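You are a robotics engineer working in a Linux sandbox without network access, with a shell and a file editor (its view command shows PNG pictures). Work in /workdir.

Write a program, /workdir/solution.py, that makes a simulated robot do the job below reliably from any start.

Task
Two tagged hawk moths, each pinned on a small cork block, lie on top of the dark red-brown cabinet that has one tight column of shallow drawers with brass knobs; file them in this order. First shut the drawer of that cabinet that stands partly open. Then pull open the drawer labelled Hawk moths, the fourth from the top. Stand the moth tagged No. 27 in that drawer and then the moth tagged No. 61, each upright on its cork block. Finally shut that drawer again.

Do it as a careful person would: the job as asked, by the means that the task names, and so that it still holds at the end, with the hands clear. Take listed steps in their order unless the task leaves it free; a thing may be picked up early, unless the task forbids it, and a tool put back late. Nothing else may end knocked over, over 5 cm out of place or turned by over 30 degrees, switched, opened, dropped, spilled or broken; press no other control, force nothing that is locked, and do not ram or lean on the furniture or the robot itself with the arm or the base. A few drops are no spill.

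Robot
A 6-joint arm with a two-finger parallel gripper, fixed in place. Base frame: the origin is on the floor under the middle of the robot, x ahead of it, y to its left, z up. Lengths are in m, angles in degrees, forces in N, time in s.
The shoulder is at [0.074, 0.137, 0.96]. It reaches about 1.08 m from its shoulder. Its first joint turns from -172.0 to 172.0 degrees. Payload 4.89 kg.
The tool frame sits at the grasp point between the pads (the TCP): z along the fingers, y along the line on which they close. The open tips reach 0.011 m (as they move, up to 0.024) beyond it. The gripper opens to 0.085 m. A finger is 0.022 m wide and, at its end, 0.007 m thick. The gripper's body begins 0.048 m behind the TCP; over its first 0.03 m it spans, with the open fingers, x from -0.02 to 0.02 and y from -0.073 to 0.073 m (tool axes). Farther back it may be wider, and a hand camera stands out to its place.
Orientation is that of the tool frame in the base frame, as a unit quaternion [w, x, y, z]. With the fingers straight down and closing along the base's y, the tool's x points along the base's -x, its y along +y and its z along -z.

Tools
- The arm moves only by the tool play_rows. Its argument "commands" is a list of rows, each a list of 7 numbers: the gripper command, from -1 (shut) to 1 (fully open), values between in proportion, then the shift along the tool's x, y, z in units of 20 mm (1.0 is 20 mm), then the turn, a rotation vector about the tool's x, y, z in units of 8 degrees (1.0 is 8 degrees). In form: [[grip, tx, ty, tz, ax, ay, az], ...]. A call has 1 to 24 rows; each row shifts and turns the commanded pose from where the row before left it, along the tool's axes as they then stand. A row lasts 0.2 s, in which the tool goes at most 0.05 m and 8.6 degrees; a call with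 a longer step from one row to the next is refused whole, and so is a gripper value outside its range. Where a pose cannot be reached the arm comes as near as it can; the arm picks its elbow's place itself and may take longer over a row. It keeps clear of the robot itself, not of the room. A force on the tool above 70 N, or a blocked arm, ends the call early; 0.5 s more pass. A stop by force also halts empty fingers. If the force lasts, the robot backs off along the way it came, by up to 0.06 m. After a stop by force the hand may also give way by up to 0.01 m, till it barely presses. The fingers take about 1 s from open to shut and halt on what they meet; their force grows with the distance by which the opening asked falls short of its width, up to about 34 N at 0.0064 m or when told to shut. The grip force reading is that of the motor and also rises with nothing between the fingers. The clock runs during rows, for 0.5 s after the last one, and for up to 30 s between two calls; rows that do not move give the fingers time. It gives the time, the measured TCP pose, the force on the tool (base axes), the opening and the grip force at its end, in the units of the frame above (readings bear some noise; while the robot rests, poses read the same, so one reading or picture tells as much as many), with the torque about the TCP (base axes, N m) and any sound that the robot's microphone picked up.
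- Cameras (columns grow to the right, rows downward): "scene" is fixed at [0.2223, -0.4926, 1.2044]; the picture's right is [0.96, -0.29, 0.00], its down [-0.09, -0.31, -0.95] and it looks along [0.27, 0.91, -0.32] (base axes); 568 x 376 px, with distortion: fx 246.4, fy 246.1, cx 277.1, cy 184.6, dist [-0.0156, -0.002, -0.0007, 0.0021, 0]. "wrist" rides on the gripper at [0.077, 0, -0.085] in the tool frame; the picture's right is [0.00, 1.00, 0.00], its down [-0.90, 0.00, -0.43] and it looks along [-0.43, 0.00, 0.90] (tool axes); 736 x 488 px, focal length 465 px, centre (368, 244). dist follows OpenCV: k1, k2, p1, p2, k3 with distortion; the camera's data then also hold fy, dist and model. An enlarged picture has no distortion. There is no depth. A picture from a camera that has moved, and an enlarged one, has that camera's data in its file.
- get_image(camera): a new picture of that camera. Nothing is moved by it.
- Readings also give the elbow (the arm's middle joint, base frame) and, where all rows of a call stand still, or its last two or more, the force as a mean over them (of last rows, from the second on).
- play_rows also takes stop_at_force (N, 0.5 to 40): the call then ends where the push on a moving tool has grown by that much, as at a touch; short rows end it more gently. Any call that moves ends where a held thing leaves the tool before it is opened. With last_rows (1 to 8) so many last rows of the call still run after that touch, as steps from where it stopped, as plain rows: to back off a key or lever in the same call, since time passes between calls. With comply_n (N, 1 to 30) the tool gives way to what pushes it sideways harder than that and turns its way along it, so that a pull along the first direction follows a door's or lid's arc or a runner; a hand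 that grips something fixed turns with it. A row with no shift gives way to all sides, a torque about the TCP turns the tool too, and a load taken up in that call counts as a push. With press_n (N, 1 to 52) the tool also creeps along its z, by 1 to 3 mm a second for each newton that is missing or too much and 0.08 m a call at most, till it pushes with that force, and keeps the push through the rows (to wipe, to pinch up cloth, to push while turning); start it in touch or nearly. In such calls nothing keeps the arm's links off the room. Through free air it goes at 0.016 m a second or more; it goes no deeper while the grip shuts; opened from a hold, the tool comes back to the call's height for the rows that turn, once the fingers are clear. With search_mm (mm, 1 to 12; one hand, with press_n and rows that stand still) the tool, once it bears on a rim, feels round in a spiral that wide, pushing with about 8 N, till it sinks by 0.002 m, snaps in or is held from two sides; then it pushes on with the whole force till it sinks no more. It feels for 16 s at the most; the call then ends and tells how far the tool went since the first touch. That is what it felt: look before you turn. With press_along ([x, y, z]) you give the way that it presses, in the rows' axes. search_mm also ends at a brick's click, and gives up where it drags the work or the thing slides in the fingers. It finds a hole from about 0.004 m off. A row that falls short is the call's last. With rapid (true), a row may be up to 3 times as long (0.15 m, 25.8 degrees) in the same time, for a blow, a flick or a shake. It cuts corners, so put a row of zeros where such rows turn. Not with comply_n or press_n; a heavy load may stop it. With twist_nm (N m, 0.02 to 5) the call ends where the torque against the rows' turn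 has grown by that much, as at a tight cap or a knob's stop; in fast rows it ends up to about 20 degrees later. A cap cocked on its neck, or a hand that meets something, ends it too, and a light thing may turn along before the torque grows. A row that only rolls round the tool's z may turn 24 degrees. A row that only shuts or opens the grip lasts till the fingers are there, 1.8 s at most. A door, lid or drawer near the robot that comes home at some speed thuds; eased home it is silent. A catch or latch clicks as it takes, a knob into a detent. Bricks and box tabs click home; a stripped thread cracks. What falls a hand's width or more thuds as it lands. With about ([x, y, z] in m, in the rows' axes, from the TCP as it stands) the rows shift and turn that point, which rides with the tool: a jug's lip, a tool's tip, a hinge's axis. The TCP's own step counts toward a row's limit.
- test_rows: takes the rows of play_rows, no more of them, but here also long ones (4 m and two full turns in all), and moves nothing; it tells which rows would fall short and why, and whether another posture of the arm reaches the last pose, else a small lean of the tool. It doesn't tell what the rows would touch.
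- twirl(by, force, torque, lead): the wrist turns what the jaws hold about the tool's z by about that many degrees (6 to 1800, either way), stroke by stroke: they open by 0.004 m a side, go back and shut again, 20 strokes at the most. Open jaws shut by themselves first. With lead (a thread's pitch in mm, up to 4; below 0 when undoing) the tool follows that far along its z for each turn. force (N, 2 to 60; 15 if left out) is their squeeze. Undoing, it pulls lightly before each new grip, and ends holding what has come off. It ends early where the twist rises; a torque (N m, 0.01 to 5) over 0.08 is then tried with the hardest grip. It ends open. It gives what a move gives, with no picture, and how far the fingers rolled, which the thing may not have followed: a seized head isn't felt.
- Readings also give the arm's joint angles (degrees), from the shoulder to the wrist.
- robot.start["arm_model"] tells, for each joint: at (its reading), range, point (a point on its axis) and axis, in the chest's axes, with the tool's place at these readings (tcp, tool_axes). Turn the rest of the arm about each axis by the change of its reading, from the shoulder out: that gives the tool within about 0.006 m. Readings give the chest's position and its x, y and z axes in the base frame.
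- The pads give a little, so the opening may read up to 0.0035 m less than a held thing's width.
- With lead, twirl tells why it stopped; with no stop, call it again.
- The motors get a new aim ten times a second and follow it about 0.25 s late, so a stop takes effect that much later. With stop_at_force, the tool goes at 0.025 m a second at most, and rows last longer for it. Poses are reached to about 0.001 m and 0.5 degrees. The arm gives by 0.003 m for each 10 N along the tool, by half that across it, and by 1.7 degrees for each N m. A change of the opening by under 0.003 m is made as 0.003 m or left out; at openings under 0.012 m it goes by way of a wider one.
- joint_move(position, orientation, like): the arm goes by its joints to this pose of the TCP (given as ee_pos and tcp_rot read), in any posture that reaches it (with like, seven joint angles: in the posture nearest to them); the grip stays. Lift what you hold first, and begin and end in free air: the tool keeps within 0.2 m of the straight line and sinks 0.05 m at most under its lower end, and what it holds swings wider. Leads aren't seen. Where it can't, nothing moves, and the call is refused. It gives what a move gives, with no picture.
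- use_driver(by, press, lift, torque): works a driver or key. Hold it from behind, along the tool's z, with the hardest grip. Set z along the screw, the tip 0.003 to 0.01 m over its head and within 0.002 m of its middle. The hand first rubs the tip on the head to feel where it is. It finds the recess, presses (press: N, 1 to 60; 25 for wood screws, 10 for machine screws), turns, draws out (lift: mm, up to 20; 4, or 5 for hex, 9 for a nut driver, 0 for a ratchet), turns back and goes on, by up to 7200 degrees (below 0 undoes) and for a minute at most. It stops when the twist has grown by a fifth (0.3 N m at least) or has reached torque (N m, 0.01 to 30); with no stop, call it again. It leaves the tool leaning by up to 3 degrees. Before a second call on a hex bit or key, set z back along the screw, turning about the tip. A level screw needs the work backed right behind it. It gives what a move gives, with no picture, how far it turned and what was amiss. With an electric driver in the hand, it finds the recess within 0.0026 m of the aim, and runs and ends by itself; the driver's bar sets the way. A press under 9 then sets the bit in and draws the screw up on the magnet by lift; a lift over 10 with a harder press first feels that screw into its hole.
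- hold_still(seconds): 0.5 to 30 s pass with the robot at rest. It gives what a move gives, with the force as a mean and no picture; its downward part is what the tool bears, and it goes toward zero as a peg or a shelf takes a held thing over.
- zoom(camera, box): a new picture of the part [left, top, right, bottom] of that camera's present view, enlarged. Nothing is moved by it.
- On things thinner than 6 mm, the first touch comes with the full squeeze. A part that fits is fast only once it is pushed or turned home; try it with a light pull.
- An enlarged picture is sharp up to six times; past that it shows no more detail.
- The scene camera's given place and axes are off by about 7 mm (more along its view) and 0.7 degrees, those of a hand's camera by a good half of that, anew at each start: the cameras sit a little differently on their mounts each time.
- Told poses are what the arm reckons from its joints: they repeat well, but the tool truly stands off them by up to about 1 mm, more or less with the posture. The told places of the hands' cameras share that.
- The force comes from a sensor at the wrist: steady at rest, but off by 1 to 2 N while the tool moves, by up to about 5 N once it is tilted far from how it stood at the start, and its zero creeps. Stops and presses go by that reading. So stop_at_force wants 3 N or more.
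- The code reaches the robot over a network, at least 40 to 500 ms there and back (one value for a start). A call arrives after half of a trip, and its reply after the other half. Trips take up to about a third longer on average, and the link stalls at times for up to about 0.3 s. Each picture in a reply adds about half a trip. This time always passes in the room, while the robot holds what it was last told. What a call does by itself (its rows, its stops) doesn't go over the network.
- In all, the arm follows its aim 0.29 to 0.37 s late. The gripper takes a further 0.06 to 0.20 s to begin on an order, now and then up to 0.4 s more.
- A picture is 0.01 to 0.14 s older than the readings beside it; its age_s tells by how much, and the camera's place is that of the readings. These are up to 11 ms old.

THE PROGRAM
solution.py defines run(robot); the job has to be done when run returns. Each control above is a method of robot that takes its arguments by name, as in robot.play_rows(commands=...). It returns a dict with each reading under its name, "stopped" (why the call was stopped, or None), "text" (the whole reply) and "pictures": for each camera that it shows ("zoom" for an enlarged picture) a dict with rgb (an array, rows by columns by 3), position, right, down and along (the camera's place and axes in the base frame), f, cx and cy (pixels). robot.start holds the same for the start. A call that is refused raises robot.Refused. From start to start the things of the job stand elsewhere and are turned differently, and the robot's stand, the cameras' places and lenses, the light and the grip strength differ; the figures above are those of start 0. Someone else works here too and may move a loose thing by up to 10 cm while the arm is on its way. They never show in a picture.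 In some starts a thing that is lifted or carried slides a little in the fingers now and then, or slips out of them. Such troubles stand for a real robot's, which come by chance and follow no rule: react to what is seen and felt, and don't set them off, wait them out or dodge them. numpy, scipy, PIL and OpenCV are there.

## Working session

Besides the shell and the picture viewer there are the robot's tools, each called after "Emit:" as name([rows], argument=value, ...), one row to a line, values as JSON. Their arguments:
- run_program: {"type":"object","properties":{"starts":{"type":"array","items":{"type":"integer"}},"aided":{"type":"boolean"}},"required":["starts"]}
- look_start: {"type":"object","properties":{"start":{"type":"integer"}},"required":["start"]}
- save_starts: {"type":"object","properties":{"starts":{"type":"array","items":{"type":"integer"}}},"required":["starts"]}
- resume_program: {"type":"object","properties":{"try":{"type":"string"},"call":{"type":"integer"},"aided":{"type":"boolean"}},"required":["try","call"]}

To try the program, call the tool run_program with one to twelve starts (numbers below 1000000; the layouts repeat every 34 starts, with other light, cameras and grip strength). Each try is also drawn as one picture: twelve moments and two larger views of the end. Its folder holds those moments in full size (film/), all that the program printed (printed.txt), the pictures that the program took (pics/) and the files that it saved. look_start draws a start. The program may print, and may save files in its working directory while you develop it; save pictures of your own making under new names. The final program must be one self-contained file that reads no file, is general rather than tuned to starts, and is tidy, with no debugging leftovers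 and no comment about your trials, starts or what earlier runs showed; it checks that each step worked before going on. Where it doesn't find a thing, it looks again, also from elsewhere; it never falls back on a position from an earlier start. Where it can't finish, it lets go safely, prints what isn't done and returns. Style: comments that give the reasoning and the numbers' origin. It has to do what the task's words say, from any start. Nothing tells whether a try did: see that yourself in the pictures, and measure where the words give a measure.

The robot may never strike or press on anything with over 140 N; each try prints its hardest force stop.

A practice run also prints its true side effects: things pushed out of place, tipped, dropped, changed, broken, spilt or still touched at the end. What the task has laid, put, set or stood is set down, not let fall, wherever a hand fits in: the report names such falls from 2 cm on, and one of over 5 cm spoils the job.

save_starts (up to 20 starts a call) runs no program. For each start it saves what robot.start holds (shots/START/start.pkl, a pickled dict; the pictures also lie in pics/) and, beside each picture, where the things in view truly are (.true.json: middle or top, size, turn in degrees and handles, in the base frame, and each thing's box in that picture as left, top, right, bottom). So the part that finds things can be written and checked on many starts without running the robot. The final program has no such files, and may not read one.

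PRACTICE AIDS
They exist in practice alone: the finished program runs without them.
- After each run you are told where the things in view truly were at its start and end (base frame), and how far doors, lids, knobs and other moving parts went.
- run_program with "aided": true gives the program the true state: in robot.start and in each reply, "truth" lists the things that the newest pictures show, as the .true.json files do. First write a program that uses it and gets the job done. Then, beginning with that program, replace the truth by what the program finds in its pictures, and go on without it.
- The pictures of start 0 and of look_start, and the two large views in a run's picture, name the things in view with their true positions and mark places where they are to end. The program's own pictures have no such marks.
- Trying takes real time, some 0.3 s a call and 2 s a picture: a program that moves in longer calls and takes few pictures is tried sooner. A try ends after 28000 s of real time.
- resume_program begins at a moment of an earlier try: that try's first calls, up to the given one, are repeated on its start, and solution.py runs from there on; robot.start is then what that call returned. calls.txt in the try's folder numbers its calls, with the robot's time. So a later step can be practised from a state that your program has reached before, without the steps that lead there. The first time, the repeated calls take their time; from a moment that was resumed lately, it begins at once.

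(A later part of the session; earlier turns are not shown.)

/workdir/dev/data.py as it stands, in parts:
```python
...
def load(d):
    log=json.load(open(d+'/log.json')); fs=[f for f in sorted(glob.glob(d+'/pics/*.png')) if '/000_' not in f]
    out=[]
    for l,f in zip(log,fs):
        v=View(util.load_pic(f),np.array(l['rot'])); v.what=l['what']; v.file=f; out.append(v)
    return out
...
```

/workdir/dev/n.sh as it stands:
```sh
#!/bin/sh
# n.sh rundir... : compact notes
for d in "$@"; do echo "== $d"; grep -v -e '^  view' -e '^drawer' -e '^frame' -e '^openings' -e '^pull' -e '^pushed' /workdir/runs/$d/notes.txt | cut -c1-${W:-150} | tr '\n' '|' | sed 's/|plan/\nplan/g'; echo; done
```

Emit:
run_program(starts=[29,12,13,14,20,21,25,26,28,32,33])

```text
start 29: the program ran to its end; ended at 292 s after 129 calls; force stops 0; side effects: none; picture: runs/012_start29/film.png
truly, at the start (base frame, m): browns drawer middle [0.735, 0.73, 0.691], slid to 0.12 (shut 0.0, open 0.346); hawk moths drawer middle [0.855, 0.73, 0.625], slid to 0.0 (shut 0.0, open 0.346); pinned hawk moth middle [0.715, 0.664, 0.9], turned -24.0 degrees; pinned hawk moth middle [0.812, 0.504, 0.9], turned 157.0 degrees; screen microscope lamp middle [0.803, 0.17, 0.93], turned to -0.0 degrees (shut 0.0, open 50.0); screen microscope focus middle [0.904, 0.194, 1.071], turned to 0.0 degrees (shut 0.0, open 180.0); screen microscope middle [0.884, 0.23, 1.053], turned -90.0 degrees; specimen slide middle [0.754, 0.05, 0.877], turned -90.0 degrees
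truly, at the end (base frame, m): browns drawer middle [0.855, 0.73, 0.691], slid to -0.0 (shut 0.0, open 0.346); hawk moths drawer middle [0.855, 0.73, 0.625], slid to -0.0 (shut 0.0, open 0.346); pinned hawk moth middle [0.96, 0.67, 0.626], turned 0.0 degrees; relaxing chamber switch middle [0.756, 0.64, 0.947], turned to -0.0 degrees (shut 0.0, open 50.0); relaxing chamber door middle [0.774, 0.785, 0.982], turned to 0.0 degrees (shut 0.0, open 110.0); whites drawer middle [0.855, 0.73, 0.823], slid to 0.0 (shut 0.0, open 0.346); blues drawer middle [0.855, 0.73, 0.757], slid to 0.0 (shut 0.0, open 0.346); coppers drawer middle [0.855, 0.73, 0.559], slid to 0.0 (shut 0.0, open 0.346); relaxing chamber middle [0.877, 0.75, 0.978], turned -90.0 degrees; glass water dish middle [0.924, 0.845, 0.922], turned -90.0 degrees
truly, parts that move: browns drawer slides from 0 (shut) to 346 (open) mm: 120 at the start, -0 to 120 on the way, -0 at the end; hawk moths drawer slides from 0 (shut) to 346 (open) mm: 0 at the start, 0 to 332.1 on the way, -0 at the end; screen microscope lamp turns from 0 (shut) to 50 (open) degrees: -0 at the start, -0 to -0 on the way, -0 at the end; screen microscope focus turns from 0 (shut) to 180 (open) degrees: 0 at the start, 0 to 0 on the way, 0 at the end; relaxing chamber switch turns from 0 (shut) to 50 (open) degrees: -0 at the start, -0 to -0 on the way, -0 at the end; relaxing chamber door turns from 0 (shut) to 110 (open) degrees: 0 at the start, 0 to 0 on the way, 0 at the end; whites drawer slides from 0 (shut) to 346 (open) mm: 0 at the start, 0 to 0 on the way, 0 at the end; blues drawer slides from 0 (shut) to 346 (open) mm: 0 at the start, 0 to 0 on the way, 0 at the end
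No. 61: the moth is not where it was; looking again.
Both moths are filed and the drawers are shut.

start 12: the program ran to its end; ended at 231 s after 108 calls; force stops 0; side effects: none; picture: runs/012_start12/film.png
truly, at the start (base frame, m): browns drawer middle [0.53, -0.535, 0.691], slid to 0.12 (shut 0.0, open 0.346); pinned hawk moth middle [0.359, -0.65, 0.9], turned -95.0 degrees; pinned hawk moth middle [0.35, -0.524, 0.9], turned -66.0 degrees; relaxing chamber switch middle [0.44, -0.556, 0.947], turned to -0.0 degrees (shut 0.0, open 50.0); relaxing chamber middle [0.55, -0.677, 0.978], turned -180.0 degrees; screen microscope middle [0.03, -0.684, 1.053], turned -180.0 degrees; relaxing chamber door middle [0.585, -0.574, 0.982], turned to 0.0 degrees (shut 0.0, open 110.0); ammonites drawer middle [0.086, -0.673, 0.788], slid to 0.0 (shut 0.0, open 0.314); whites drawer middle [0.53, -0.655, 0.823], slid to 0.0 (shut 0.0, open 0.346); pinned butterfly middle [0.328, -0.559, 0.692], turned 174.0 degrees
truly, at the end (base frame, m): browns drawer middle [0.53, -0.655, 0.691], slid to -0.0 (shut 0.0, open 0.346); hawk moths drawer middle [0.53, -0.655, 0.625], slid to -0.0 (shut 0.0, open 0.346); pinned hawk moth middle [0.61, -0.761, 0.626], turned 180.0 degrees; relaxing chamber door middle [0.585, -0.574, 0.982], turned to 0.0 degrees (shut 0.0, open 110.0); whites drawer middle [0.53, -0.655, 0.823], slid to 0.0 (shut 0.0, open 0.346); blues drawer middle [0.53, -0.655, 0.757], slid to 0.0 (shut 0.0, open 0.346); glass water dish middle [0.645, -0.724, 0.922], turned 180.0 degrees; relaxing chamber middle [0.55, -0.677, 0.978], turned -180.0 degrees; coppers drawer middle [0.53, -0.655, 0.559], slid to 0.0 (shut 0.0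, open 0.346)
truly, parts that move: browns drawer slides from 0 (shut) to 346 (open) mm: 120 at the start, -0 to 120 on the way, -0 at the end; relaxing chamber switch turns from 0 (shut) to 50 (open) degrees: -0 at the start, -0 to -0 on the way, -0 at the end; relaxing chamber door turns from 0 (shut) to 110 (open) degrees: 0 at the start, 0 to 0 on the way, 0 at the end; ammonites drawer slides from 0 (shut) to 314 (open) mm: 0 at the start, 0 to 0 on the way, 0 at the end; whites drawer slides from 0 (shut) to 346 (open) mm: 0 at the start, 0 to 0 on the way, 0 at the end; blues drawer slides from 0 (shut) to 346 (open) mm: 0 at the start, 0 to 0 on the way, 0 at the end; coppers drawer slides from 0 (shut) to 346 (open) mm: 0 at the start, 0 to 0 on the way, 0 at the end; ground beetles drawer slides from 0 (shut) to 346 (open) mm: 0 at the start, 0 to 0 on the way, 0 at the end
Both moths are filed and the drawers are shut.

start 13: the program ran to its end; ended at 229 s after 113 calls; force stops 0; side effects: none; picture: runs/012_start13/film.png
truly, at the start (base frame, m): browns drawer middle [0.38, -0.585, 0.691], slid to 0.12 (shut 0.0, open 0.346); pinned hawk moth middle [0.206, -0.707, 0.9], turned -99.0 degrees; pinned hawk moth middle [0.167, -0.81, 0.9], turned -18.0 degrees; relaxing chamber door middle [0.435, -0.624, 0.982], turned to 0.0 degrees (shut 0.0, open 110.0)
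truly, at the end (base frame, m): browns drawer middle [0.38, -0.705, 0.691], slid to -0.0 (shut 0.0, open 0.346); hawk moths drawer middle [0.38, -0.705, 0.625], slid to -0.0 (shut 0.0, open 0.346); pinned hawk moth middle [0.44, -0.79, 0.626], turned -90.0 degrees; relaxing chamber door middle [0.435, -0.624, 0.982], turned to 0.0 degrees (shut 0.0, open 110.0); relaxing chamber switch middle [0.29, -0.606, 0.947], turned to -0.0 degrees (shut 0.0, open 50.0); whites drawer middle [0.38, -0.705, 0.823], slid to 0.0 (shut 0.0, open 0.346); blues drawer middle [0.38, -0.705, 0.757], slid to 0.0 (shut 0.0, open 0.346); relaxing chamber middle [0.4, -0.727, 0.978], turned 180.0 degrees; glass water dish middle [0.495, -0.774, 0.922], turned 180.0 degrees; coppers drawer middle [0.38, -0.705, 0.559], slid to 0.0 (shut 0.0, open 0.346)
truly, parts that move: browns drawer slides from 0 (shut) to 346 (open) mm: 120 at the start, -0 to 120 on the way, -0 at the end; relaxing chamber door turns from 0 (shut) to 110 (open) degrees: 0 at the start, 0 to 0 on the way, 0 at the end; relaxing chamber switch turns from 0 (shut) to 50 (open) degrees: -0 at the start, -0 to -0 on the way, -0 at the end; whites drawer slides from 0 (shut) to 346 (open) mm: 0 at the start, 0 to 0 on the way, 0 at the end; blues drawer slides from 0 (shut) to 346 (open) mm: 0 at the start, 0 to 0 on the way, 0 at the end; duplicates drawer slides from 0 (shut) to 346 (open) mm: 0 at the start, 0 to 0 on the way, 0 at the end; hawk moths drawer slides from 0 (shut) to 346 (open) mm: 0 at the start, 0 to 333.3 on the way, -0 at the end; coppers drawer slides from 0 (shut) to 346 (open) mm: 0 at the start, 0 to 0 on the way, 0 at the end
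Both moths are filed and the drawers are shut.

start 14: the program ran to its end; ended at 225 s after 112 calls; force stops 0; side effects: none; picture: runs/012_start14/film.png
truly, at the start (base frame, m): browns drawer middle [0.48, -0.585, 0.691], slid to 0.12 (shut 0.0, open 0.346); pinned hawk moth middle [0.492, -0.57, 0.9], turned -167.0 degrees; pinned hawk moth middle [0.282, -0.855, 0.9], turned 115.0 degrees
truly, at the end (base frame, m): browns drawer middle [0.48, -0.705, 0.691], slid to -0.0 (shut 0.0, open 0.346); hawk moths drawer middle [0.48, -0.705, 0.625], slid to -0.0 (shut 0.0, open 0.346); pinned hawk moth middle [0.42, -0.805, 0.626], turned 180.0 degrees; relaxing chamber door middle [0.535, -0.624, 0.982], turned to 0.0 degrees (shut 0.0, open 110.0); relaxing chamber switch middle [0.39, -0.606, 0.947], turned to -0.0 degrees (shut 0.0, open 50.0); whites drawer middle [0.48, -0.705, 0.823], slid to 0.0 (shut 0.0, open 0.346); blues drawer middle [0.48, -0.705, 0.757], slid to 0.0 (shut 0.0, open 0.346); relaxing chamber middle [0.5, -0.727, 0.978], turned 180.0 degrees; glass water dish middle [0.595, -0.774, 0.922], turned 180.0 degrees; coppers drawer middle [0.48, -0.705, 0.559], slid to 0.0 (shut 0.0, open 0.346)
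truly, parts that move: browns drawer slides from 0 (shut) to 346 (open) mm: 120 at the start, -0 to 120 on the way, -0 at the end; relaxing chamber switch turns from 0 (shut) to 50 (open) degrees: -0 at the start, -0 to -0 on the way, -0 at the end; relaxing chamber door turns from 0 (shut) to 110 (open) degrees: 0 at the start, 0 to 0 on the way, 0 at the end; whites drawer slides from 0 (shut) to 346 (open) mm: 0 at the start, 0 to 0 on the way, 0 at the end; blues drawer slides from 0 (shut) to 346 (open) mm: 0 at the start, 0 to 0 on the way, 0 at the end; leaf beetles drawer slides from 0 (shut) to 346 (open) mm: 0 at the start, 0 to 0 on the way, 0 at the end; hawk moths drawer slides from 0 (shut) to 346 (open) mm: 0 at the start, 0 to 332.4 on the way, -0 at the end; coppers drawer slides from 0 (shut) to 346 (open) mm: 0 at the start, 0 to 0 on the way, 0 at the end
Both moths are filed and the drawers are shut.

start 20: the program ran to its end; ended at 266 s after 106 calls; force stops 0; side effects: none; picture: runs/012_start20/film.png
truly, at the start (base frame, m): browns drawer middle [0.58, -0.585, 0.691], slid to 0.12 (shut 0.0, open 0.346); pinned hawk moth middle [0.363, -0.732, 0.9], turned -136.0 degrees; pinned hawk moth middle [0.399, -0.826, 0.9], turned -126.0 degrees
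truly, at the end (base frame, m): browns drawer middle [0.58, -0.705, 0.691], slid to -0.0 (shut 0.0, open 0.346); hawk moths drawer middle [0.58, -0.705, 0.625], slid to -0.0 (shut 0.0, open 0.346); pinned hawk moth middle [0.701, -0.59, 0.626], turned 180.0 degrees; pinned hawk moth middle [0.664, -0.815, 0.626], turned 179.0 degrees; relaxing chamber door middle [0.635, -0.624, 0.982], turned to 0.0 degrees (shut 0.0, open 110.0); relaxing chamber switch middle [0.49, -0.606, 0.947], turned to -0.0 degrees (shut 0.0, open 50.0); whites drawer middle [0.58, -0.705, 0.823], slid to 0.0 (shut 0.0, open 0.346); blues drawer middle [0.58, -0.705, 0.757], slid to 0.0 (shut 0.0, open 0.346); relaxing chamber middle [0.6, -0.727, 0.978], turned 180.0 degrees; glass water dish middle [0.695, -0.774, 0.922], turned 180.0 degrees; coppers drawer middle [0.58, -0.705, 0.559], slid to 0.0 (shut 0.0, open 0.346)
truly, parts that move: browns drawer slides from 0 (shut) to 346 (open) mm: 120 at the start, -0 to 120 on the way, -0 at the end; relaxing chamber switch turns from 0 (shut) to 50 (open) degrees: -0 at the start, -0 to -0 on the way, -0 at the end; relaxing chamber door turns from 0 (shut) to 110 (open) degrees: 0 at the start, 0 to 0 on the way, 0 at the end; whites drawer slides from 0 (shut) to 346 (open) mm: 0 at the start, 0 to 0 on the way, 0 at the end; blues drawer slides from 0 (shut) to 346 (open) mm: 0 at the start, 0 to 0 on the way, 0 at the end; leaf beetles drawer slides from 0 (shut) to 346 (open) mm: 0 at the start, 0 to 0 on the way, 0 at the end; hawk moths drawer slides from 0 (shut) to 346 (open) mm: 0 at the start, 0 to 331.5 on the way, -0 at the end; coppers drawer slides from 0 (shut) to 346 (open) mm: 0 at the start, 0 to 0 on the way, 0 at the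 end
Both moths are filed and the drawers are shut.

start 21: the program ran to its end; ended at 287 s after 146 calls; force stops 0; side effects: none; picture: runs/012_start21/film.png
truly, at the start (base frame, m): browns drawer middle [0.48, -0.585, 0.691], slid to 0.12 (shut 0.0, open 0.346); pinned hawk moth middle [0.375, -0.551, 0.9], turned -173.0 degrees; pinned hawk moth middle [0.228, -0.857, 0.9], turned -18.0 degrees; screen microscope middle [-0.02, -0.734, 1.053], turned -180.0 degrees; ammonites drawer middle [0.036, -0.723, 0.788], slid to 0.0 (shut 0.0, open 0.314); specimen slide middle [-0.2, -0.604, 0.877], turned 180.0 degrees; specimen slide middle [-0.2, -0.649, 0.877], turned -176.0 degrees; relaxing chamber middle [0.5, -0.727, 0.978], turned -180.0 degrees; specimen slide middle [-0.2, -0.694, 0.877], turned -172.0 degrees; relaxing chamber door middle [0.535, -0.624, 0.982], turned to 0.0 degrees (shut 0.0, open 110.0); pinned butterfly middle [0.278, -0.609, 0.692], turned 174.0 degrees
truly, at the end (base frame, m): browns drawer middle [0.48, -0.705, 0.691], slid to -0.0 (shut 0.0, open 0.346); hawk moths drawer middle [0.48, -0.705, 0.625], slid to -0.0 (shut 0.0, open 0.346); pinned hawk moth middle [0.422, -0.809, 0.626], turned 0.0 degrees; relaxing chamber door middle [0.535, -0.624, 0.982], turned to 0.0 degrees (shut 0.0, open 110.0); whites drawer middle [0.48, -0.705, 0.823], slid to 0.0 (shut 0.0, open 0.346); blues drawer middle [0.48, -0.705, 0.757], slid to 0.0 (shut 0.0, open 0.346); relaxing chamber middle [0.5, -0.727, 0.978], turned -180.0 degrees; coppers drawer middle [0.48, -0.705, 0.559], slid to 0.0 (shut 0.0, open 0.346)
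truly, parts that move: browns drawer slides from 0 (shut) to 346 (open) mm: 120 at the start, -0 to 120 on the way, -0 at the end; ammonites drawer slides from 0 (shut) to 314 (open) mm: 0 at the start, 0 to 0 on the way, 0 at the end; relaxing chamber door turns from 0 (shut) to 110 (open) degrees: 0 at the start, 0 to 0 on the way, 0 at the end; relaxing chamber switch turns from 0 (shut) to 50 (open) degrees: -0 at the start, -0 to -0 on the way, -0 at the end; whites drawer slides from 0 (shut) to 346 (open) mm: 0 at the start, 0 to 0 on the way, 0 at the end; blues drawer slides from 0 (shut) to 346 (open) mm: 0 at the start, 0 to 0 on the way, 0 at the end; coppers drawer slides from 0 (shut) to 346 (open) mm: 0 at the start, 0 to 0 on the way, 0 at the end; hawk moths drawer slides from 0 (shut) to 346 (open) mm: 0 at the start, 0 to 332.7 on the way, -0 at the end
No. 27: the moth is not where it was; looking again.
No. 27: the fingers did not get round the block; looking again.
Both moths are filed and the drawers are shut.

start 25: the program ran to its end; ended at 246 s after 116 calls; force stops 0; side effects: none; picture: runs/012_start25/film.png
truly, at the start (base frame, m): browns drawer middle [0.48, -0.585, 0.691], slid to 0.12 (shut 0.0, open 0.346); pinned hawk moth middle [0.466, -0.549, 0.9], turned -76.0 degrees; pinned hawk moth middle [0.248, -0.718, 0.9], turned 132.0 degrees; screen microscope middle [-0.02, -0.734, 1.053], turned 180.0 degrees; specimen slide middle [-0.2, -0.604, 0.877], turned 180.0 degrees; specimen slide middle [-0.2, -0.649, 0.877], turned -176.0 degrees; specimen slide middle [-0.2, -0.694, 0.877], turned -172.0 degrees; ammonites drawer middle [0.036, -0.723, 0.788], slid to 0.0 (shut 0.0, open 0.314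); relaxing chamber switch middle [0.39, -0.606, 0.947], turned to -0.0 degrees (shut 0.0, open 50.0); smoky quartz cluster middle [-0.075, -0.877, 1.395], turned 174.0 degrees; specimen jar middle [0.019, -0.879, 1.433], turned 178.0 degrees
truly, at the end (base frame, m): browns drawer middle [0.48, -0.705, 0.691], slid to -0.0 (shut 0.0, open 0.346); hawk moths drawer middle [0.48, -0.705, 0.625], slid to -0.0 (shut 0.0, open 0.346); pinned hawk moth middle [0.419, -0.804, 0.626], turned -90.0 degrees; relaxing chamber door middle [0.535, -0.624, 0.982], turned to 0.0 degrees (shut 0.0, open 110.0); pinned butterfly middle [0.598, -0.648, 0.692], turned 178.0 degrees; pinned butterfly middle [0.513, -0.646, 0.692], turned 180.0 degrees; relaxing chamber switch middle [0.39, -0.606, 0.947], turned to -0.0 degrees (shut 0.0, open 50.0); pinned butterfly middle [0.416, -0.648, 0.692], turned -173.0 degrees; whites drawer middle [0.48, -0.705, 0.823], slid to 0.0 (shut 0.0, open 0.346); blues drawer middle [0.48, -0.705, 0.757], slid to 0.0 (shut 0.0, open 0.346); relaxing chamber middle [0.5, -0.727, 0.978], turned 180.0 degrees; coppers drawer middle [0.48, -0.705, 0.559], slid to 0.0 (shut 0.0, open 0.346)
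truly, parts that move: browns drawer slides from 0 (shut) to 346 (open) mm: 120 at the start, -0 to 120 on the way, -0 at the end; ammonites drawer slides from 0 (shut) to 314 (open) mm: 0 at the start, 0 to 0 on the way, 0 at the end; relaxing chamber switch turns from 0 (shut) to 50 (open) degrees: -0 at the start, -0 to -0 on the way, -0 at the end; relaxing chamber door turns from 0 (shut) to 110 (open) degrees: 0 at the start, 0 to 0 on the way, 0 at the end; whites drawer slides from 0 (shut) to 346 (open) mm: 0 at the start, 0 to 0 on the way, 0 at the end; blues drawer slides from 0 (shut) to 346 (open) mm: 0 at the start, 0 to 0 on the way, 0 at the end; duplicates drawer slides from 0 (shut) to 346 (open) mm: 0 at the start, 0 to 0 on the way, 0 at the end; hawk moths drawer slides from 0 (shut) to 346 (open) mm: 0 at the start, 0 to 332.4 on the way, -0 at the end
Both moths are filed and the drawers are shut.

start 26: the program ran to its end; ended at 327 s after 149 calls; force stops 0; side effects: none; picture: runs/012_start26/film.png
truly, at the start (base frame, m): browns drawer middle [0.48, -0.585, 0.691], slid to 0.12 (shut 0.0, open 0.346); pinned hawk moth middle [0.377, -0.579, 0.9], turned 7.0 degrees; pinned hawk moth middle [0.255, -0.723, 0.9], turned 38.0 degrees; relaxing chamber switch middle [0.39, -0.606, 0.947], turned to -0.0 degrees (shut 0.0, open 50.0); relaxing chamber door middle [0.535, -0.624, 0.982], turned to 0.0 degrees (shut 0.0, open 110.0); relaxing chamber middle [0.5, -0.727, 0.978], turned -180.0 degrees; whites drawer middle [0.48, -0.705, 0.823], slid to 0.0 (shut 0.0, open 0.346); glass water dish middle [0.595, -0.774, 0.922], turned 180.0 degrees; pinned butterfly middle [0.305, -0.513, 0.692], turned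 179.0 degrees; pinned butterfly middle [0.417, -0.516, 0.692], turned -173.0 degrees; blues drawer middle [0.48, -0.705, 0.757], slid to 0.0 (shut 0.0, open 0.346); pinned butterfly middle [0.392, -0.607, 0.692], turned -177.0 degrees; pinned butterfly middle [0.278, -0.609, 0.692], turned 174.0 degrees; pinned butterfly middle [0.513, -0.513, 0.692], turned 180.0 degrees
truly, at the end (base frame, m): browns drawer middle [0.48, -0.705, 0.691], slid to -0.0 (shut 0.0, open 0.346); hawk moths drawer middle [0.48, -0.705, 0.625], slid to -0.0 (shut 0.0, open 0.346); pinned hawk moth middle [0.56, -0.581, 0.626], turned 90.0 degrees; relaxing chamber door middle [0.535, -0.624, 0.982], turned to 0.0 degrees (shut 0.0, open 110.0); whites drawer middle [0.48, -0.705, 0.823], slid to 0.0 (shut 0.0, open 0.346); blues drawer middle [0.48, -0.705, 0.757], slid to 0.0 (shut 0.0, open 0.346); relaxing chamber middle [0.5, -0.727, 0.978], turned -180.0 degrees; glass water dish middle [0.595, -0.774, 0.922], turned 180.0 degrees; coppers drawer middle [0.48, -0.705, 0.559], slid to 0.0 (shut 0.0, open 0.346)
truly, parts that move: browns drawer slides from 0 (shut) to 346 (open) mm: 120 at the start, -0 to 120 on the way, -0 at the end; relaxing chamber switch turns from 0 (shut) to 50 (open) degrees: -0 at the start, -0 to -0 on the way, -0 at the end; relaxing chamber door turns from 0 (shut) to 110 (open) degrees: 0 at the start, 0 to 0 on the way, 0 at the end; whites drawer slides from 0 (shut) to 346 (open) mm: 0 at the start, 0 to 0 on the way, 0 at the end; blues drawer slides from 0 (shut) to 346 (open) mm: 0 at the start, 0 to 0 on the way, 0 at the end; coppers drawer slides from 0 (shut) to 346 (open) mm: 0 at the start, 0 to 0 on the way, 0 at the end; hawk moths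 drawer slides from 0 (shut) to 346 (open) mm: 0 at the start, 0 to 333.8 on the way, -0 at the end; ground beetles drawer slides from 0 (shut) to 346 (open) mm: 0 at the start, 0 to 0 on the way, 0 at the end
No. 27: the fingers did not get round the block; looking again.
No. 61: the moth slipped out of the fingers; looking again.
Both moths are filed and the drawers are shut.

start 28: the program ran to its end; ended at 228 s after 108 calls; force stops 0; side effects: none; picture: runs/012_start28/film.png
truly, at the start (base frame, m): browns drawer middle [0.58, -0.585, 0.691], slid to 0.12 (shut 0.0, open 0.346); hawk moths drawer middle [0.58, -0.705, 0.625], slid to 0.0 (shut 0.0, open 0.346); pinned hawk moth middle [0.472, -0.572, 0.9], turned -110.0 degrees; pinned hawk moth middle [0.379, -0.785, 0.9], turned -31.0 degrees; cordless feather dryer switch middle [0.424, 0.32, 1.011], turned to -0.0 degrees (shut 0.0, open 50.0)
truly, at the end (base frame, m): browns drawer middle [0.58, -0.705, 0.691], slid to -0.0 (shut 0.0, open 0.346); hawk moths drawer middle [0.58, -0.705, 0.625], slid to -0.0 (shut 0.0, open 0.346); pinned hawk moth middle [0.661, -0.81, 0.626], turned -90.0 degrees; relaxing chamber door middle [0.635, -0.624, 0.982], turned to 0.0 degrees (shut 0.0, open 110.0); whites drawer middle [0.58, -0.705, 0.823], slid to 0.0 (shut 0.0, open 0.346); blues drawer middle [0.58, -0.705, 0.757], slid to 0.0 (shut 0.0, open 0.346); relaxing chamber middle [0.6, -0.727, 0.978], turned -180.0 degrees; glass water dish middle [0.695, -0.774, 0.922], turned 180.0 degrees; coppers drawer middle [0.58, -0.705, 0.559], slid to 0.0 (shut 0.0, open 0.346)
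truly, parts that move: browns drawer slides from 0 (shut) to 346 (open) mm: 120 at the start, -0 to 120 on the way, -0 at the end; hawk moths drawer slides from 0 (shut) to 346 (open) mm: 0 at the start, 0 to 332.9 on the way, -0 at the end; cordless feather dryer switch turns from 0 (shut) to 50 (open) degrees: -0 at the start, -0 to -0 on the way, -0 at the end; relaxing chamber door turns from 0 (shut) to 110 (open) degrees: 0 at the start, 0 to 0 on the way, 0 at the end; whites drawer slides from 0 (shut) to 346 (open) mm: 0 at the start, 0 to 0 on the way, 0 at the end; blues drawer slides from 0 (shut) to 346 (open) mm: 0 at the start, 0 to 0 on the way, 0 at the end; coppers drawer slides from 0 (shut) to 346 (open) mm: 0 at the start, 0 to 0 on the way, 0 at the end; ground beetles drawer slides from 0 (shut) to 346 (open) mm: 0 at the start, 0 to 0 on the way, 0 at the end
Both moths are filed and the drawers are shut.

start 32: the program ran to its end; ended at 249 s after 122 calls; force stops 0; side effects: none; picture: runs/012_start32/film.png
truly, at the start (base frame, m): browns drawer middle [0.73, -0.685, 0.691], slid to 0.12 (shut 0.0, open 0.346); hawk moths drawer middle [0.73, -0.805, 0.625], slid to 0.0 (shut 0.0, open 0.346); pinned hawk moth middle [0.53, -0.664, 0.9], turned 180.0 degrees; pinned hawk moth middle [0.543, -0.755, 0.9], turned 113.0 degrees; screen microscope middle [0.23, -0.834, 1.053], turned -180.0 degrees; specimen slide middle [0.05, -0.794, 0.877], turned -172.0 degrees
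truly, at the end (base frame, m): browns drawer middle [0.73, -0.805, 0.691], slid to -0.0 (shut 0.0, open 0.346); hawk moths drawer middle [0.73, -0.805, 0.625], slid to -0.0 (shut 0.0, open 0.346); pinned hawk moth middle [0.592, -0.692, 0.626], turned 90.0 degrees; relaxing chamber door middle [0.785, -0.724, 0.982], turned to 0.0 degrees (shut 0.0, open 110.0); whites drawer middle [0.73, -0.805, 0.823], slid to 0.0 (shut 0.0, open 0.346); blues drawer middle [0.73, -0.805, 0.757], slid to 0.0 (shut 0.0, open 0.346); coppers drawer middle [0.73, -0.805, 0.559], slid to 0.0 (shut 0.0, open 0.346); relaxing chamber middle [0.75, -0.827, 0.978], turned -180.0 degrees; glass water dish middle [0.845, -0.874, 0.922], turned 180.0 degrees
truly, parts that move: browns drawer slides from 0 (shut) to 346 (open) mm: 120 at the start, -0 to 120 on the way, -0 at the end; hawk moths drawer slides from 0 (shut) to 346 (open) mm: 0 at the start, 0 to 332.5 on the way, -0 at the end; relaxing chamber switch turns from 0 (shut) to 50 (open) degrees: -0 at the start, -0 to -0 on the way, -0 at the end; relaxing chamber door turns from 0 (shut) to 110 (open) degrees: 0 at the start, 0 to 0 on the way, 0 at the end; whites drawer slides from 0 (shut) to 346 (open) mm: 0 at the start, 0 to 0 on the way, 0 at the end; blues drawer slides from 0 (shut) to 346 (open) mm: 0 at the start, 0 to 0 on the way, 0 at the end; coppers drawer slides from 0 (shut) to 346 (open) mm: 0 at the start, 0 to 0 on the way, 0 at the end; ground beetles drawer slides from 0 (shut) to 346 (open) mm: 0 at the start, 0 to 0 on the way, 0 at the end
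No. 61: the fingers did not get round the block; looking again.
Both moths are filed and the drawers are shut.

start 33: the program ran to its end; ended at 239 s after 109 calls; force stops 0; side effects: none; picture: runs/012_start33/film.png
truly, at the start (base frame, m): browns drawer middle [0.48, -0.585, 0.691], slid to 0.12 (shut 0.0, open 0.346); pinned hawk moth middle [0.264, -0.609, 0.9], turned -82.0 degrees; pinned hawk moth middle [0.287, -0.694, 0.9], turned 172.0 degrees; relaxing chamber switch middle [0.39, -0.606, 0.947], turned to -0.0 degrees (shut 0.0, open 50.0); relaxing chamber door middle [0.535, -0.624, 0.982], turned to 0.0 degrees (shut 0.0, open 110.0); relaxing chamber middle [0.5, -0.727, 0.978], turned -180.0 degrees
truly, at the end (base frame, m): browns drawer middle [0.48, -0.705, 0.691], slid to -0.0 (shut 0.0, open 0.346); hawk moths drawer middle [0.48, -0.705, 0.625], slid to -0.0 (shut 0.0, open 0.346); pinned hawk moth middle [0.54, -0.806, 0.626], turned -90.0 degrees; relaxing chamber door middle [0.535, -0.624, 0.982], turned to 0.0 degrees (shut 0.0, open 110.0); relaxing chamber switch middle [0.39, -0.606, 0.947], turned to -0.0 degrees (shut 0.0, open 50.0); whites drawer middle [0.48, -0.705, 0.823], slid to 0.0 (shut 0.0, open 0.346); blues drawer middle [0.48, -0.705, 0.757], slid to 0.0 (shut 0.0, open 0.346); relaxing chamber middle [0.5, -0.727, 0.978], turned -180.0 degrees; glass water dish middle [0.595, -0.774, 0.922], turned 180.0 degrees; coppers drawer middle [0.48, -0.705, 0.559], slid to 0.0 (shut 0.0, open 0.346)
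truly, parts that move: browns drawer slides from 0 (shut) to 346 (open) mm: 120 at the start, -0 to 120 on the way, -0 at the end; relaxing chamber switch turns from 0 (shut) to 50 (open) degrees: -0 at the start, -0 to -0 on the way, -0 at the end; relaxing chamber door turns from 0 (shut) to 110 (open) degrees: 0 at the start, 0 to 0 on the way, 0 at the end; whites drawer slides from 0 (shut) to 346 (open) mm: 0 at the start, 0 to 0 on the way, 0 at the end; blues drawer slides from 0 (shut) to 346 (open) mm: 0 at the start, 0 to 0 on the way, 0 at the end; leaf beetles drawer slides from 0 (shut) to 346 (open) mm: 0 at the start, 0 to 0 on the way, 0 at the end; hawk moths drawer slides from 0 (shut) to 346 (open) mm: 0 at the start, 0 to 332.2 on the way, -0 at the end; coppers drawer slides from 0 (shut) to 346 (open) mm: 0 at the start, 0 to 0 on the way, 0 at the end
Both moths are filed and the drawers are shut.
```

```bash
cd /workdir; dev/n.sh 012_start29 012_start20 012_start21 012_start26 012_start32 012_start25; grep -c EARLY runs/012_*/notes.txt; cat dev/t24.py
```

```text
== 012_start29
moths 2 (-227 -157 67) (-67 -60 -114)|tag 61 True|tag 27 True
plan lean 30 sk 0 0.048 spot [-0.06   0.035] 270.0|before [ 0.5 -0.5] 0.0|grasp False 0.048 41.6 [-0.  1.  1.]|carried None 0.048 |down True 0.2 0.048|moths 1 (-227 -157 67)
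plan lean 20 sk 0 0.056 spot [-0.16  0.03] 0.0|moths 1 (-232 -217 68)
plan lean 25 sk 0 0.048 spot [-0.18   0.035] 90.0|before [1. 0.] 1.0|grasp False 0.048 42.2 [-1.  1.  4.]|carried None 0.048 |down True 5.6 0.048|down True 5.7 0.048|
== 012_start20
moths 2 (-218 -225 -136) (-182 -320 -125)|tag 27 True|tag 61 True
plan lean 0 sk 0 0.056 spot [0.12 0.26] 180.0|before [ 0.5 -0.5] 0.0|grasp False 0.056 42.9 [ 1.  1. -0.]|carried None 0.056 |down True 0.4 0.056|moths 1 (-182 -320 -125)
plan lean 15 sk 0 0.056 spot [0.08  0.035] 180.0|before [1. 0.] -1.0|grasp False 0.056 43.0 [ 1. -0.  0.]|carried None 0.056 |down True -0.0 0.056|
== 012_start21
moths 2 (-105 -47 -174) (-252 -353 -18)|tag None True|tag None True|tag 61 True
plan lean 15 sk 0 0.056 spot [-0.06   0.035] 180.0|moths 2 (-252 -353 -18) (-84 -68 -93)
plan lean 20 sk 0 0.048 spot [-0.06   0.035] 270.0|before [1.5 3.5] 6.0|grasp False 0.0584 38.9 [ 0. -0.  2.]|moths 2 (-252 -353 -18) (-81 -70 -176)
plan lean 25 sk 0 0.056 spot [0.08  0.035] 180.0|before [ 0.  -0.5] 0.0|grasp False 0.056 38.1 [-1.  0.  0.]|carried None 0.056 |down True 3.6 0.056|down True 3.0 0.056|moths 1 (-252 -353 -18)
plan lean 15 sk 0 0.056 spot [-0.06   0.035] 0.0|before [0. 1.] 0.0|grasp False 0.056 38.5 [-1. -1.  1.]|carried None 0.056 |down True 8.2 0.056|down True 8.2 0.056|
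== 012_start26
moths 2 (-103 -77 7) (-225 -221 38)|tag None False|tag 61 True
plan lean 30 sk 0 0.056 spot [-0.06   0.035] 0.0|before [-0.5  2. ] 0.0|moths 2 (-225 -220 38) (-52 -66 6)
plan lean 35 sk 0 0.056 spot [0.08  0.035] 0.0|before [0.  1.5] 0.0|grasp False 0.056 26.5 [ 1. -0.  4.]|carried None 0.056 |down True 6.5 0.056|down True 6.5 0.056|moths 1 (-225 -221 38)
plan lean 0 sk 0 0.048 spot [0.08 0.26] 90.0|before [0.  0.5] 0.0|grasp False 0.048 26.0 [1. 0. 3.]|carried None 0.048 |down True 11.4 0.04|down True 11.0 0.04|moths 1 (80 262 89)
plan lean 0 sk 0 0.048 spot [0.08 0.26] 90.0|before [ 0.5 -1. ] 0.0|grasp False 0.048 26.5 [-0. -1.  0.]|carried None 0.048 |down True -0.3 0.048|
== 012_start32
moths 2 (-200 -59 -180) (-187 -150 113)|tag 27 True|tag 61 True
plan lean 0 sk 0 0.056 spot [0.08 0.26] 180.0|before [-1. -1.] 0.0|grasp False 0.0559 41.1 [-0. -0.  0.]|carried None 0.0559 |down True 0.9 0.0559|moths 1 (-187 -150 113)
plan lean 15 sk -7 0.056 spot [-0.06   0.035] 0.0|before [-1.5 -1. ] 0.0|grasp False 0.0484 0.2 [1. 0. 0.]|moths 1 (-233 -82 117)
plan lean 0 sk 0 0.048 spot [-0.14  0.26] 90.0|before [0.5 0. ] 0.0|grasp False 0.048 40.9 [0. 0. 1.]|carried None 0.048 |down True 3.0 0.048|down True 3.0 0.048|
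== 012_start25
moths 2 (-233 -213 132) (-14 -44 -77)|tag 61 True|tag 27 True
plan lean 25 sk 0 0.048 spot [-0.06   0.035] 270.0|before [-0.5  0. ] 1.0|grasp False 0.0479 28.4 [-0. -2.  2.]|carried None 0.0479 |down True -0.4 0.0479|moths 1 (-234 -213 132)
plan lean 0 sk 0 0.048 spot [0.08 0.26] 90.0|before [-0.5  0. ] 0.0|grasp False 0.0479 29.2 [-0. -2.  0.]|carried None 0.0479 |down True 0.0 0.0479|
runs/012_start12/notes.txt:0
runs/012_start13/notes.txt:0
runs/012_start14/notes.txt:0
runs/012_start20/notes.txt:0
runs/012_start21/notes.txt:0
runs/012_start25/notes.txt:0
runs/012_start26/notes.txt:0
runs/012_start28/notes.txt:0
runs/012_start29/notes.txt:0
runs/012_start32/notes.txt:0
runs/012_start33/notes.txt:0
from data import *
ims=[]
for a in sys.argv[1:]:
    d,w=a.split(':')
    for v in load2('../runs/'+d):
        if v.what in w.split(','):
            im=bgr(v.rgb); im=cv2.resize(im,None,fx=0.62,fy=0.62,interpolation=cv2.INTER_AREA)
            cv2.putText(im,v.file[8:-4].replace('/pics','')+' t%.0f'%v.log['t'],(3,14),0,0.5,(0,255,255)); ims.append(im)
cv2.imwrite('t.png',util.tile(ims,4))
```

```bash
cd /workdir/dev; export OMP_NUM_THREADS=1; python3 t24.py 012_start21:find_moths,enlarged,pick_up,read; cat data.py
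```

```text
import glob,json,os,re,pickle,time,sys
PARTS=['a_head','b_model','c_arm','d_plan','e_view']+[p for p in ['f_see'] if os.path.exists(f'src/{p}.py')]
exec(compile(''.join(open(f'src/{f}.py').read() for f in PARTS),'all.py','exec'))
open('all.py','w').write(''.join(open(f'src/{f}.py').read() for f in PARTS))
import util
def frame(s):
    o,u,n,m=util.truth(s); ax=np.column_stack([u,n,UP]); yaw=np.degrees(np.arctan2(u[1],u[0]))
    return o,ax,[Block(np.array([(c-o)@u,(c-o)@n,TOP_Z]),wrap(y-yaw)) for c,y in m]
def load(d):
    log=json.load(open(d+'/log.json')); fs=[f for f in sorted(glob.glob(d+'/pics/*.png')) if '/000_' not in f]
    out=[]
    for l,f in zip(log,fs):
        v=View(util.load_pic(f),np.array(l['rot'])); v.what=l['what']; v.file=f; out.append(v)
    return out
def runs(pat='00[56]'):
    for d in sorted(glob.glob(f'../runs/{pat}_start*')):
        yield int(d.split('start')[1]),d
def bgr(a): return np.clip(a,0,255).astype('u1')[...,::-1].copy()
def load2(d):
    "views of a job run, placed as the job had them at the end"
    log=[json.loads(l) for l in open(d+'/views.jsonl')]; fs=[f for f in sorted(glob.glob(d+'/pics/*.png')) if '/000_' not in f]
    out=[]
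    for l,f in zip(log,fs):
        v=View(util.load_pic(f),np.array(l['rot'])); v.what=l['what']; v.file=f; v.log=l
        v.place(np.array(l['origin']),np.array(l['axes']),np.array(l['mount'])); out.append(v)
    return out
```

View /workdir/dev/t.png

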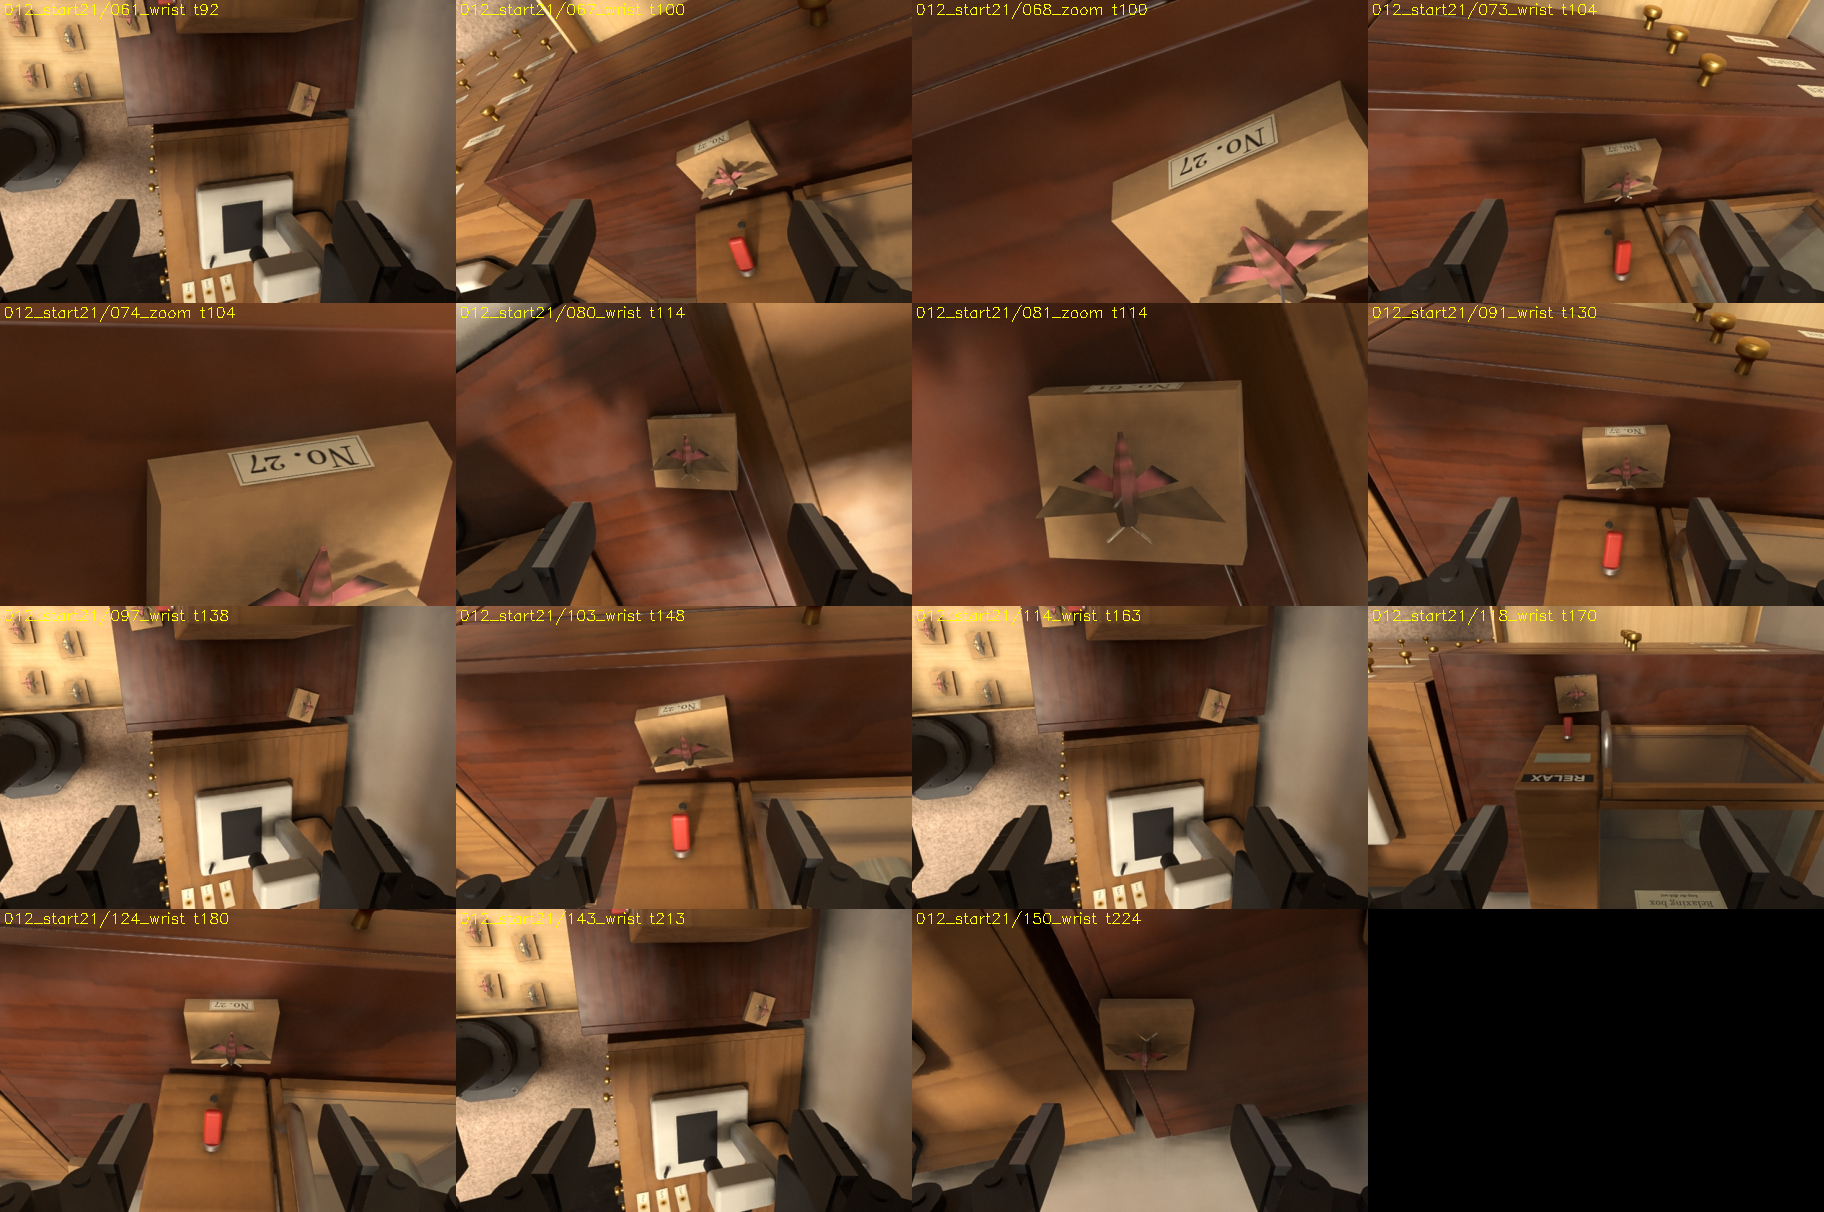

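```bash
cd /workdir; for d in runs/01[012]_*; do echo -n "$(basename $d): "; grep '^drawer' $d/notes.txt | awk '{printf "%s ",$2}'; echo -n " views "; grep -c look_into_drawer $d/notes.txt; done; python3 - <<'E'
import pickle
print(sorted(round(pickle.load(open(f'shots/{s}/start.pkl','rb'))['pictures']['wrist']['f']) for s in range(34)))
E
grep -h -e '^pushed' -e '^pull' runs/012_*/notes.txt | awk '$1=="pushed"' | head -30
```

```text
010_start22: 10 11 12  views 3
010_start24: 10 11 12  views 3
010_start27: 10 11 12  views 3
010_start30: 10 11 12  views 3
010_start31: 10  views 1
010_start4: 10 11 12  views 3
010_start6: 10 11 12  views 3
010_start9: 10 11 11 12  views 4
011_start31: 10 11 12  views 3
011_start44: 10 11 11 12  views 4
011_start45: 10 11 12  views 3
011_start49: 10 11 12  views 3
011_start50: 10 11 12  views 3
011_start51: 10 11 12  views 3
011_start52: 10 11 12  views 3
011_start53: 10 11 12  views 3
011_start57: 10 11 12  views 3
011_start97:  views 0
012_start12: 10 11 12  views 3
012_start13: 10 11 12  views 3
012_start14: 10 11 12  views 3
012_start20: 10 11 12  views 3
012_start21: 10 11 12  views 3
012_start25: 10 11 12  views 3
012_start26: 10 11 12 12  views 4
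012_start28: 10 11 12  views 3
012_start29: 10 11 12  views 3
012_start32: 10 11 12  views 3
012_start33: 10 11 12  views 3
[465, 465, 465, 465, 465, 465, 465, 465, 465, 465, 465, 465, 465, 465, 465, 465, 465, 465, 465, 465, 465, 465, 465, 465, 465, 465, 465, 465, 465, 465, 465, 465, 465, 465]
pushed 2 True -0.0016 [0.7 0.6 1.5]
pushed 3 True -0.0007 [ 1.1 -0.3  1.9]
pushed 2 True -0.0024 [1.6 1.2 1. ]
pushed 3 True -0.0017 [1.  1.8 1.7]
pushed 2 True -0.0017 [ 0.7 -0.2 -2.1]
pushed 3 True -0.0012 [0.4 0.8 0.1]
pushed 2 True 0.0022 [ 1.2  2.3 -2.8]
pushed 3 True 0.0014 [ 2.2  2.3 -2.2]
pushed 2 True -0.0005 [-0.5  1.3  0.5]
pushed 3 True -0.0006 [-0.4  1.8  1.2]
pushed 2 True -0.0021 [ 0.7 -2.6  0.1]
pushed 3 True -0.0027 [ 0.4 -1.8  0.5]
pushed 2 True -0.0028 [1.8 1.6 5. ]
pushed 3 True -0.0018 [1.3 1.6 4.2]
pushed 2 True -0.0014 [-5.   4.4 -3.9]
pushed 3 True -0.0012 [-3.8  4.  -3.9]
pushed 2 True -0.0006 [1.6 5.9 2.3]
pushed 3 True -0.0009 [0.8 4.9 2.2]
pushed 2 True -0.0017 [ 3.3  8.6 -0.9]
pushed 3 True -0.002 [ 1.7  6.7 -1.2]
pushed 2 True -0.0023 [ 0.8  2.9 -1.9]
pushed 3 True -0.0015 [ 0.9  2.9 -1.8]
```

```bash
cd /workdir; grep -H -e 'carried s' -e 'carried [^N]' runs/0*/notes.txt; grep -H slipped runs/*/printed.txt; grep -h '^down' runs/0*/notes.txt | awk '{print $3}' | sort -n | tr '\n' ' '
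```

```text
runs/008_start6/notes.txt:carried stopped in row 10: the held thing left the tool; the commanded pose is now the measured one 0.0137
runs/008_start8/notes.txt:carried stopped in row 6: the held thing left the tool; the commanded pose is now the measured one 0.0173
runs/010_start30/notes.txt:carried stopped in row 6: the held thing left the too 0.0483 [0.023 0.004 0.932]
runs/010_start9/notes.txt:carried stopped in row 23: the held thing left the to 0.04 [-0.139  0.046  0.72 ]
runs/011_start44/notes.txt:carried stopped in row 21: the held thing left the to 0.048 [-0.06   0.045  0.717]
runs/008_start6/printed.txt:No. 27: the moth slipped; looking again.
runs/008_start8/printed.txt:No. 61: the moth slipped; looking again.
runs/010_start30/printed.txt:No. 27: the moth slipped out of the fingers; looking again.
runs/010_start9/printed.txt:No. 27: the moth slipped out of the fingers; looking again.
runs/011_start44/printed.txt:No. 27: the moth slipped out of the fingers; looking again.
runs/012_start26/printed.txt:No. 61: the moth slipped out of the fingers; looking again.
-0.4 -0.4 -0.4 -0.4 -0.3 -0.3 -0.2 -0.1 -0.1 -0.1 -0.0 -0.0 -0.0 -0.0 -0.0 0.0 0.0 0.0 0.0 in in 0.1 0.1 0.1 0.1 0.2 0.2 0.2 0.3 0.3 0.3 0.3 0.3 0.3 0.4 0.4 0.5 0.5 0.5 0.6 0.6 0.6 0.7 0.7 0.7 0.7 0.7 0.7 0.8 0.9 1.0 1.2 1.3 1.4 1.7 2.1 2.4 3.0 3.0 3.0 3.5 3.6 3.6 3.7 3.8 4.9 5.1 5.2 5.4 5.5 5.6 5.6 5.7 5.9 6.3 6.4 6.4 6.5 6.5 8.2 8.2 8.2 8.2 11.0 11.4 
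```

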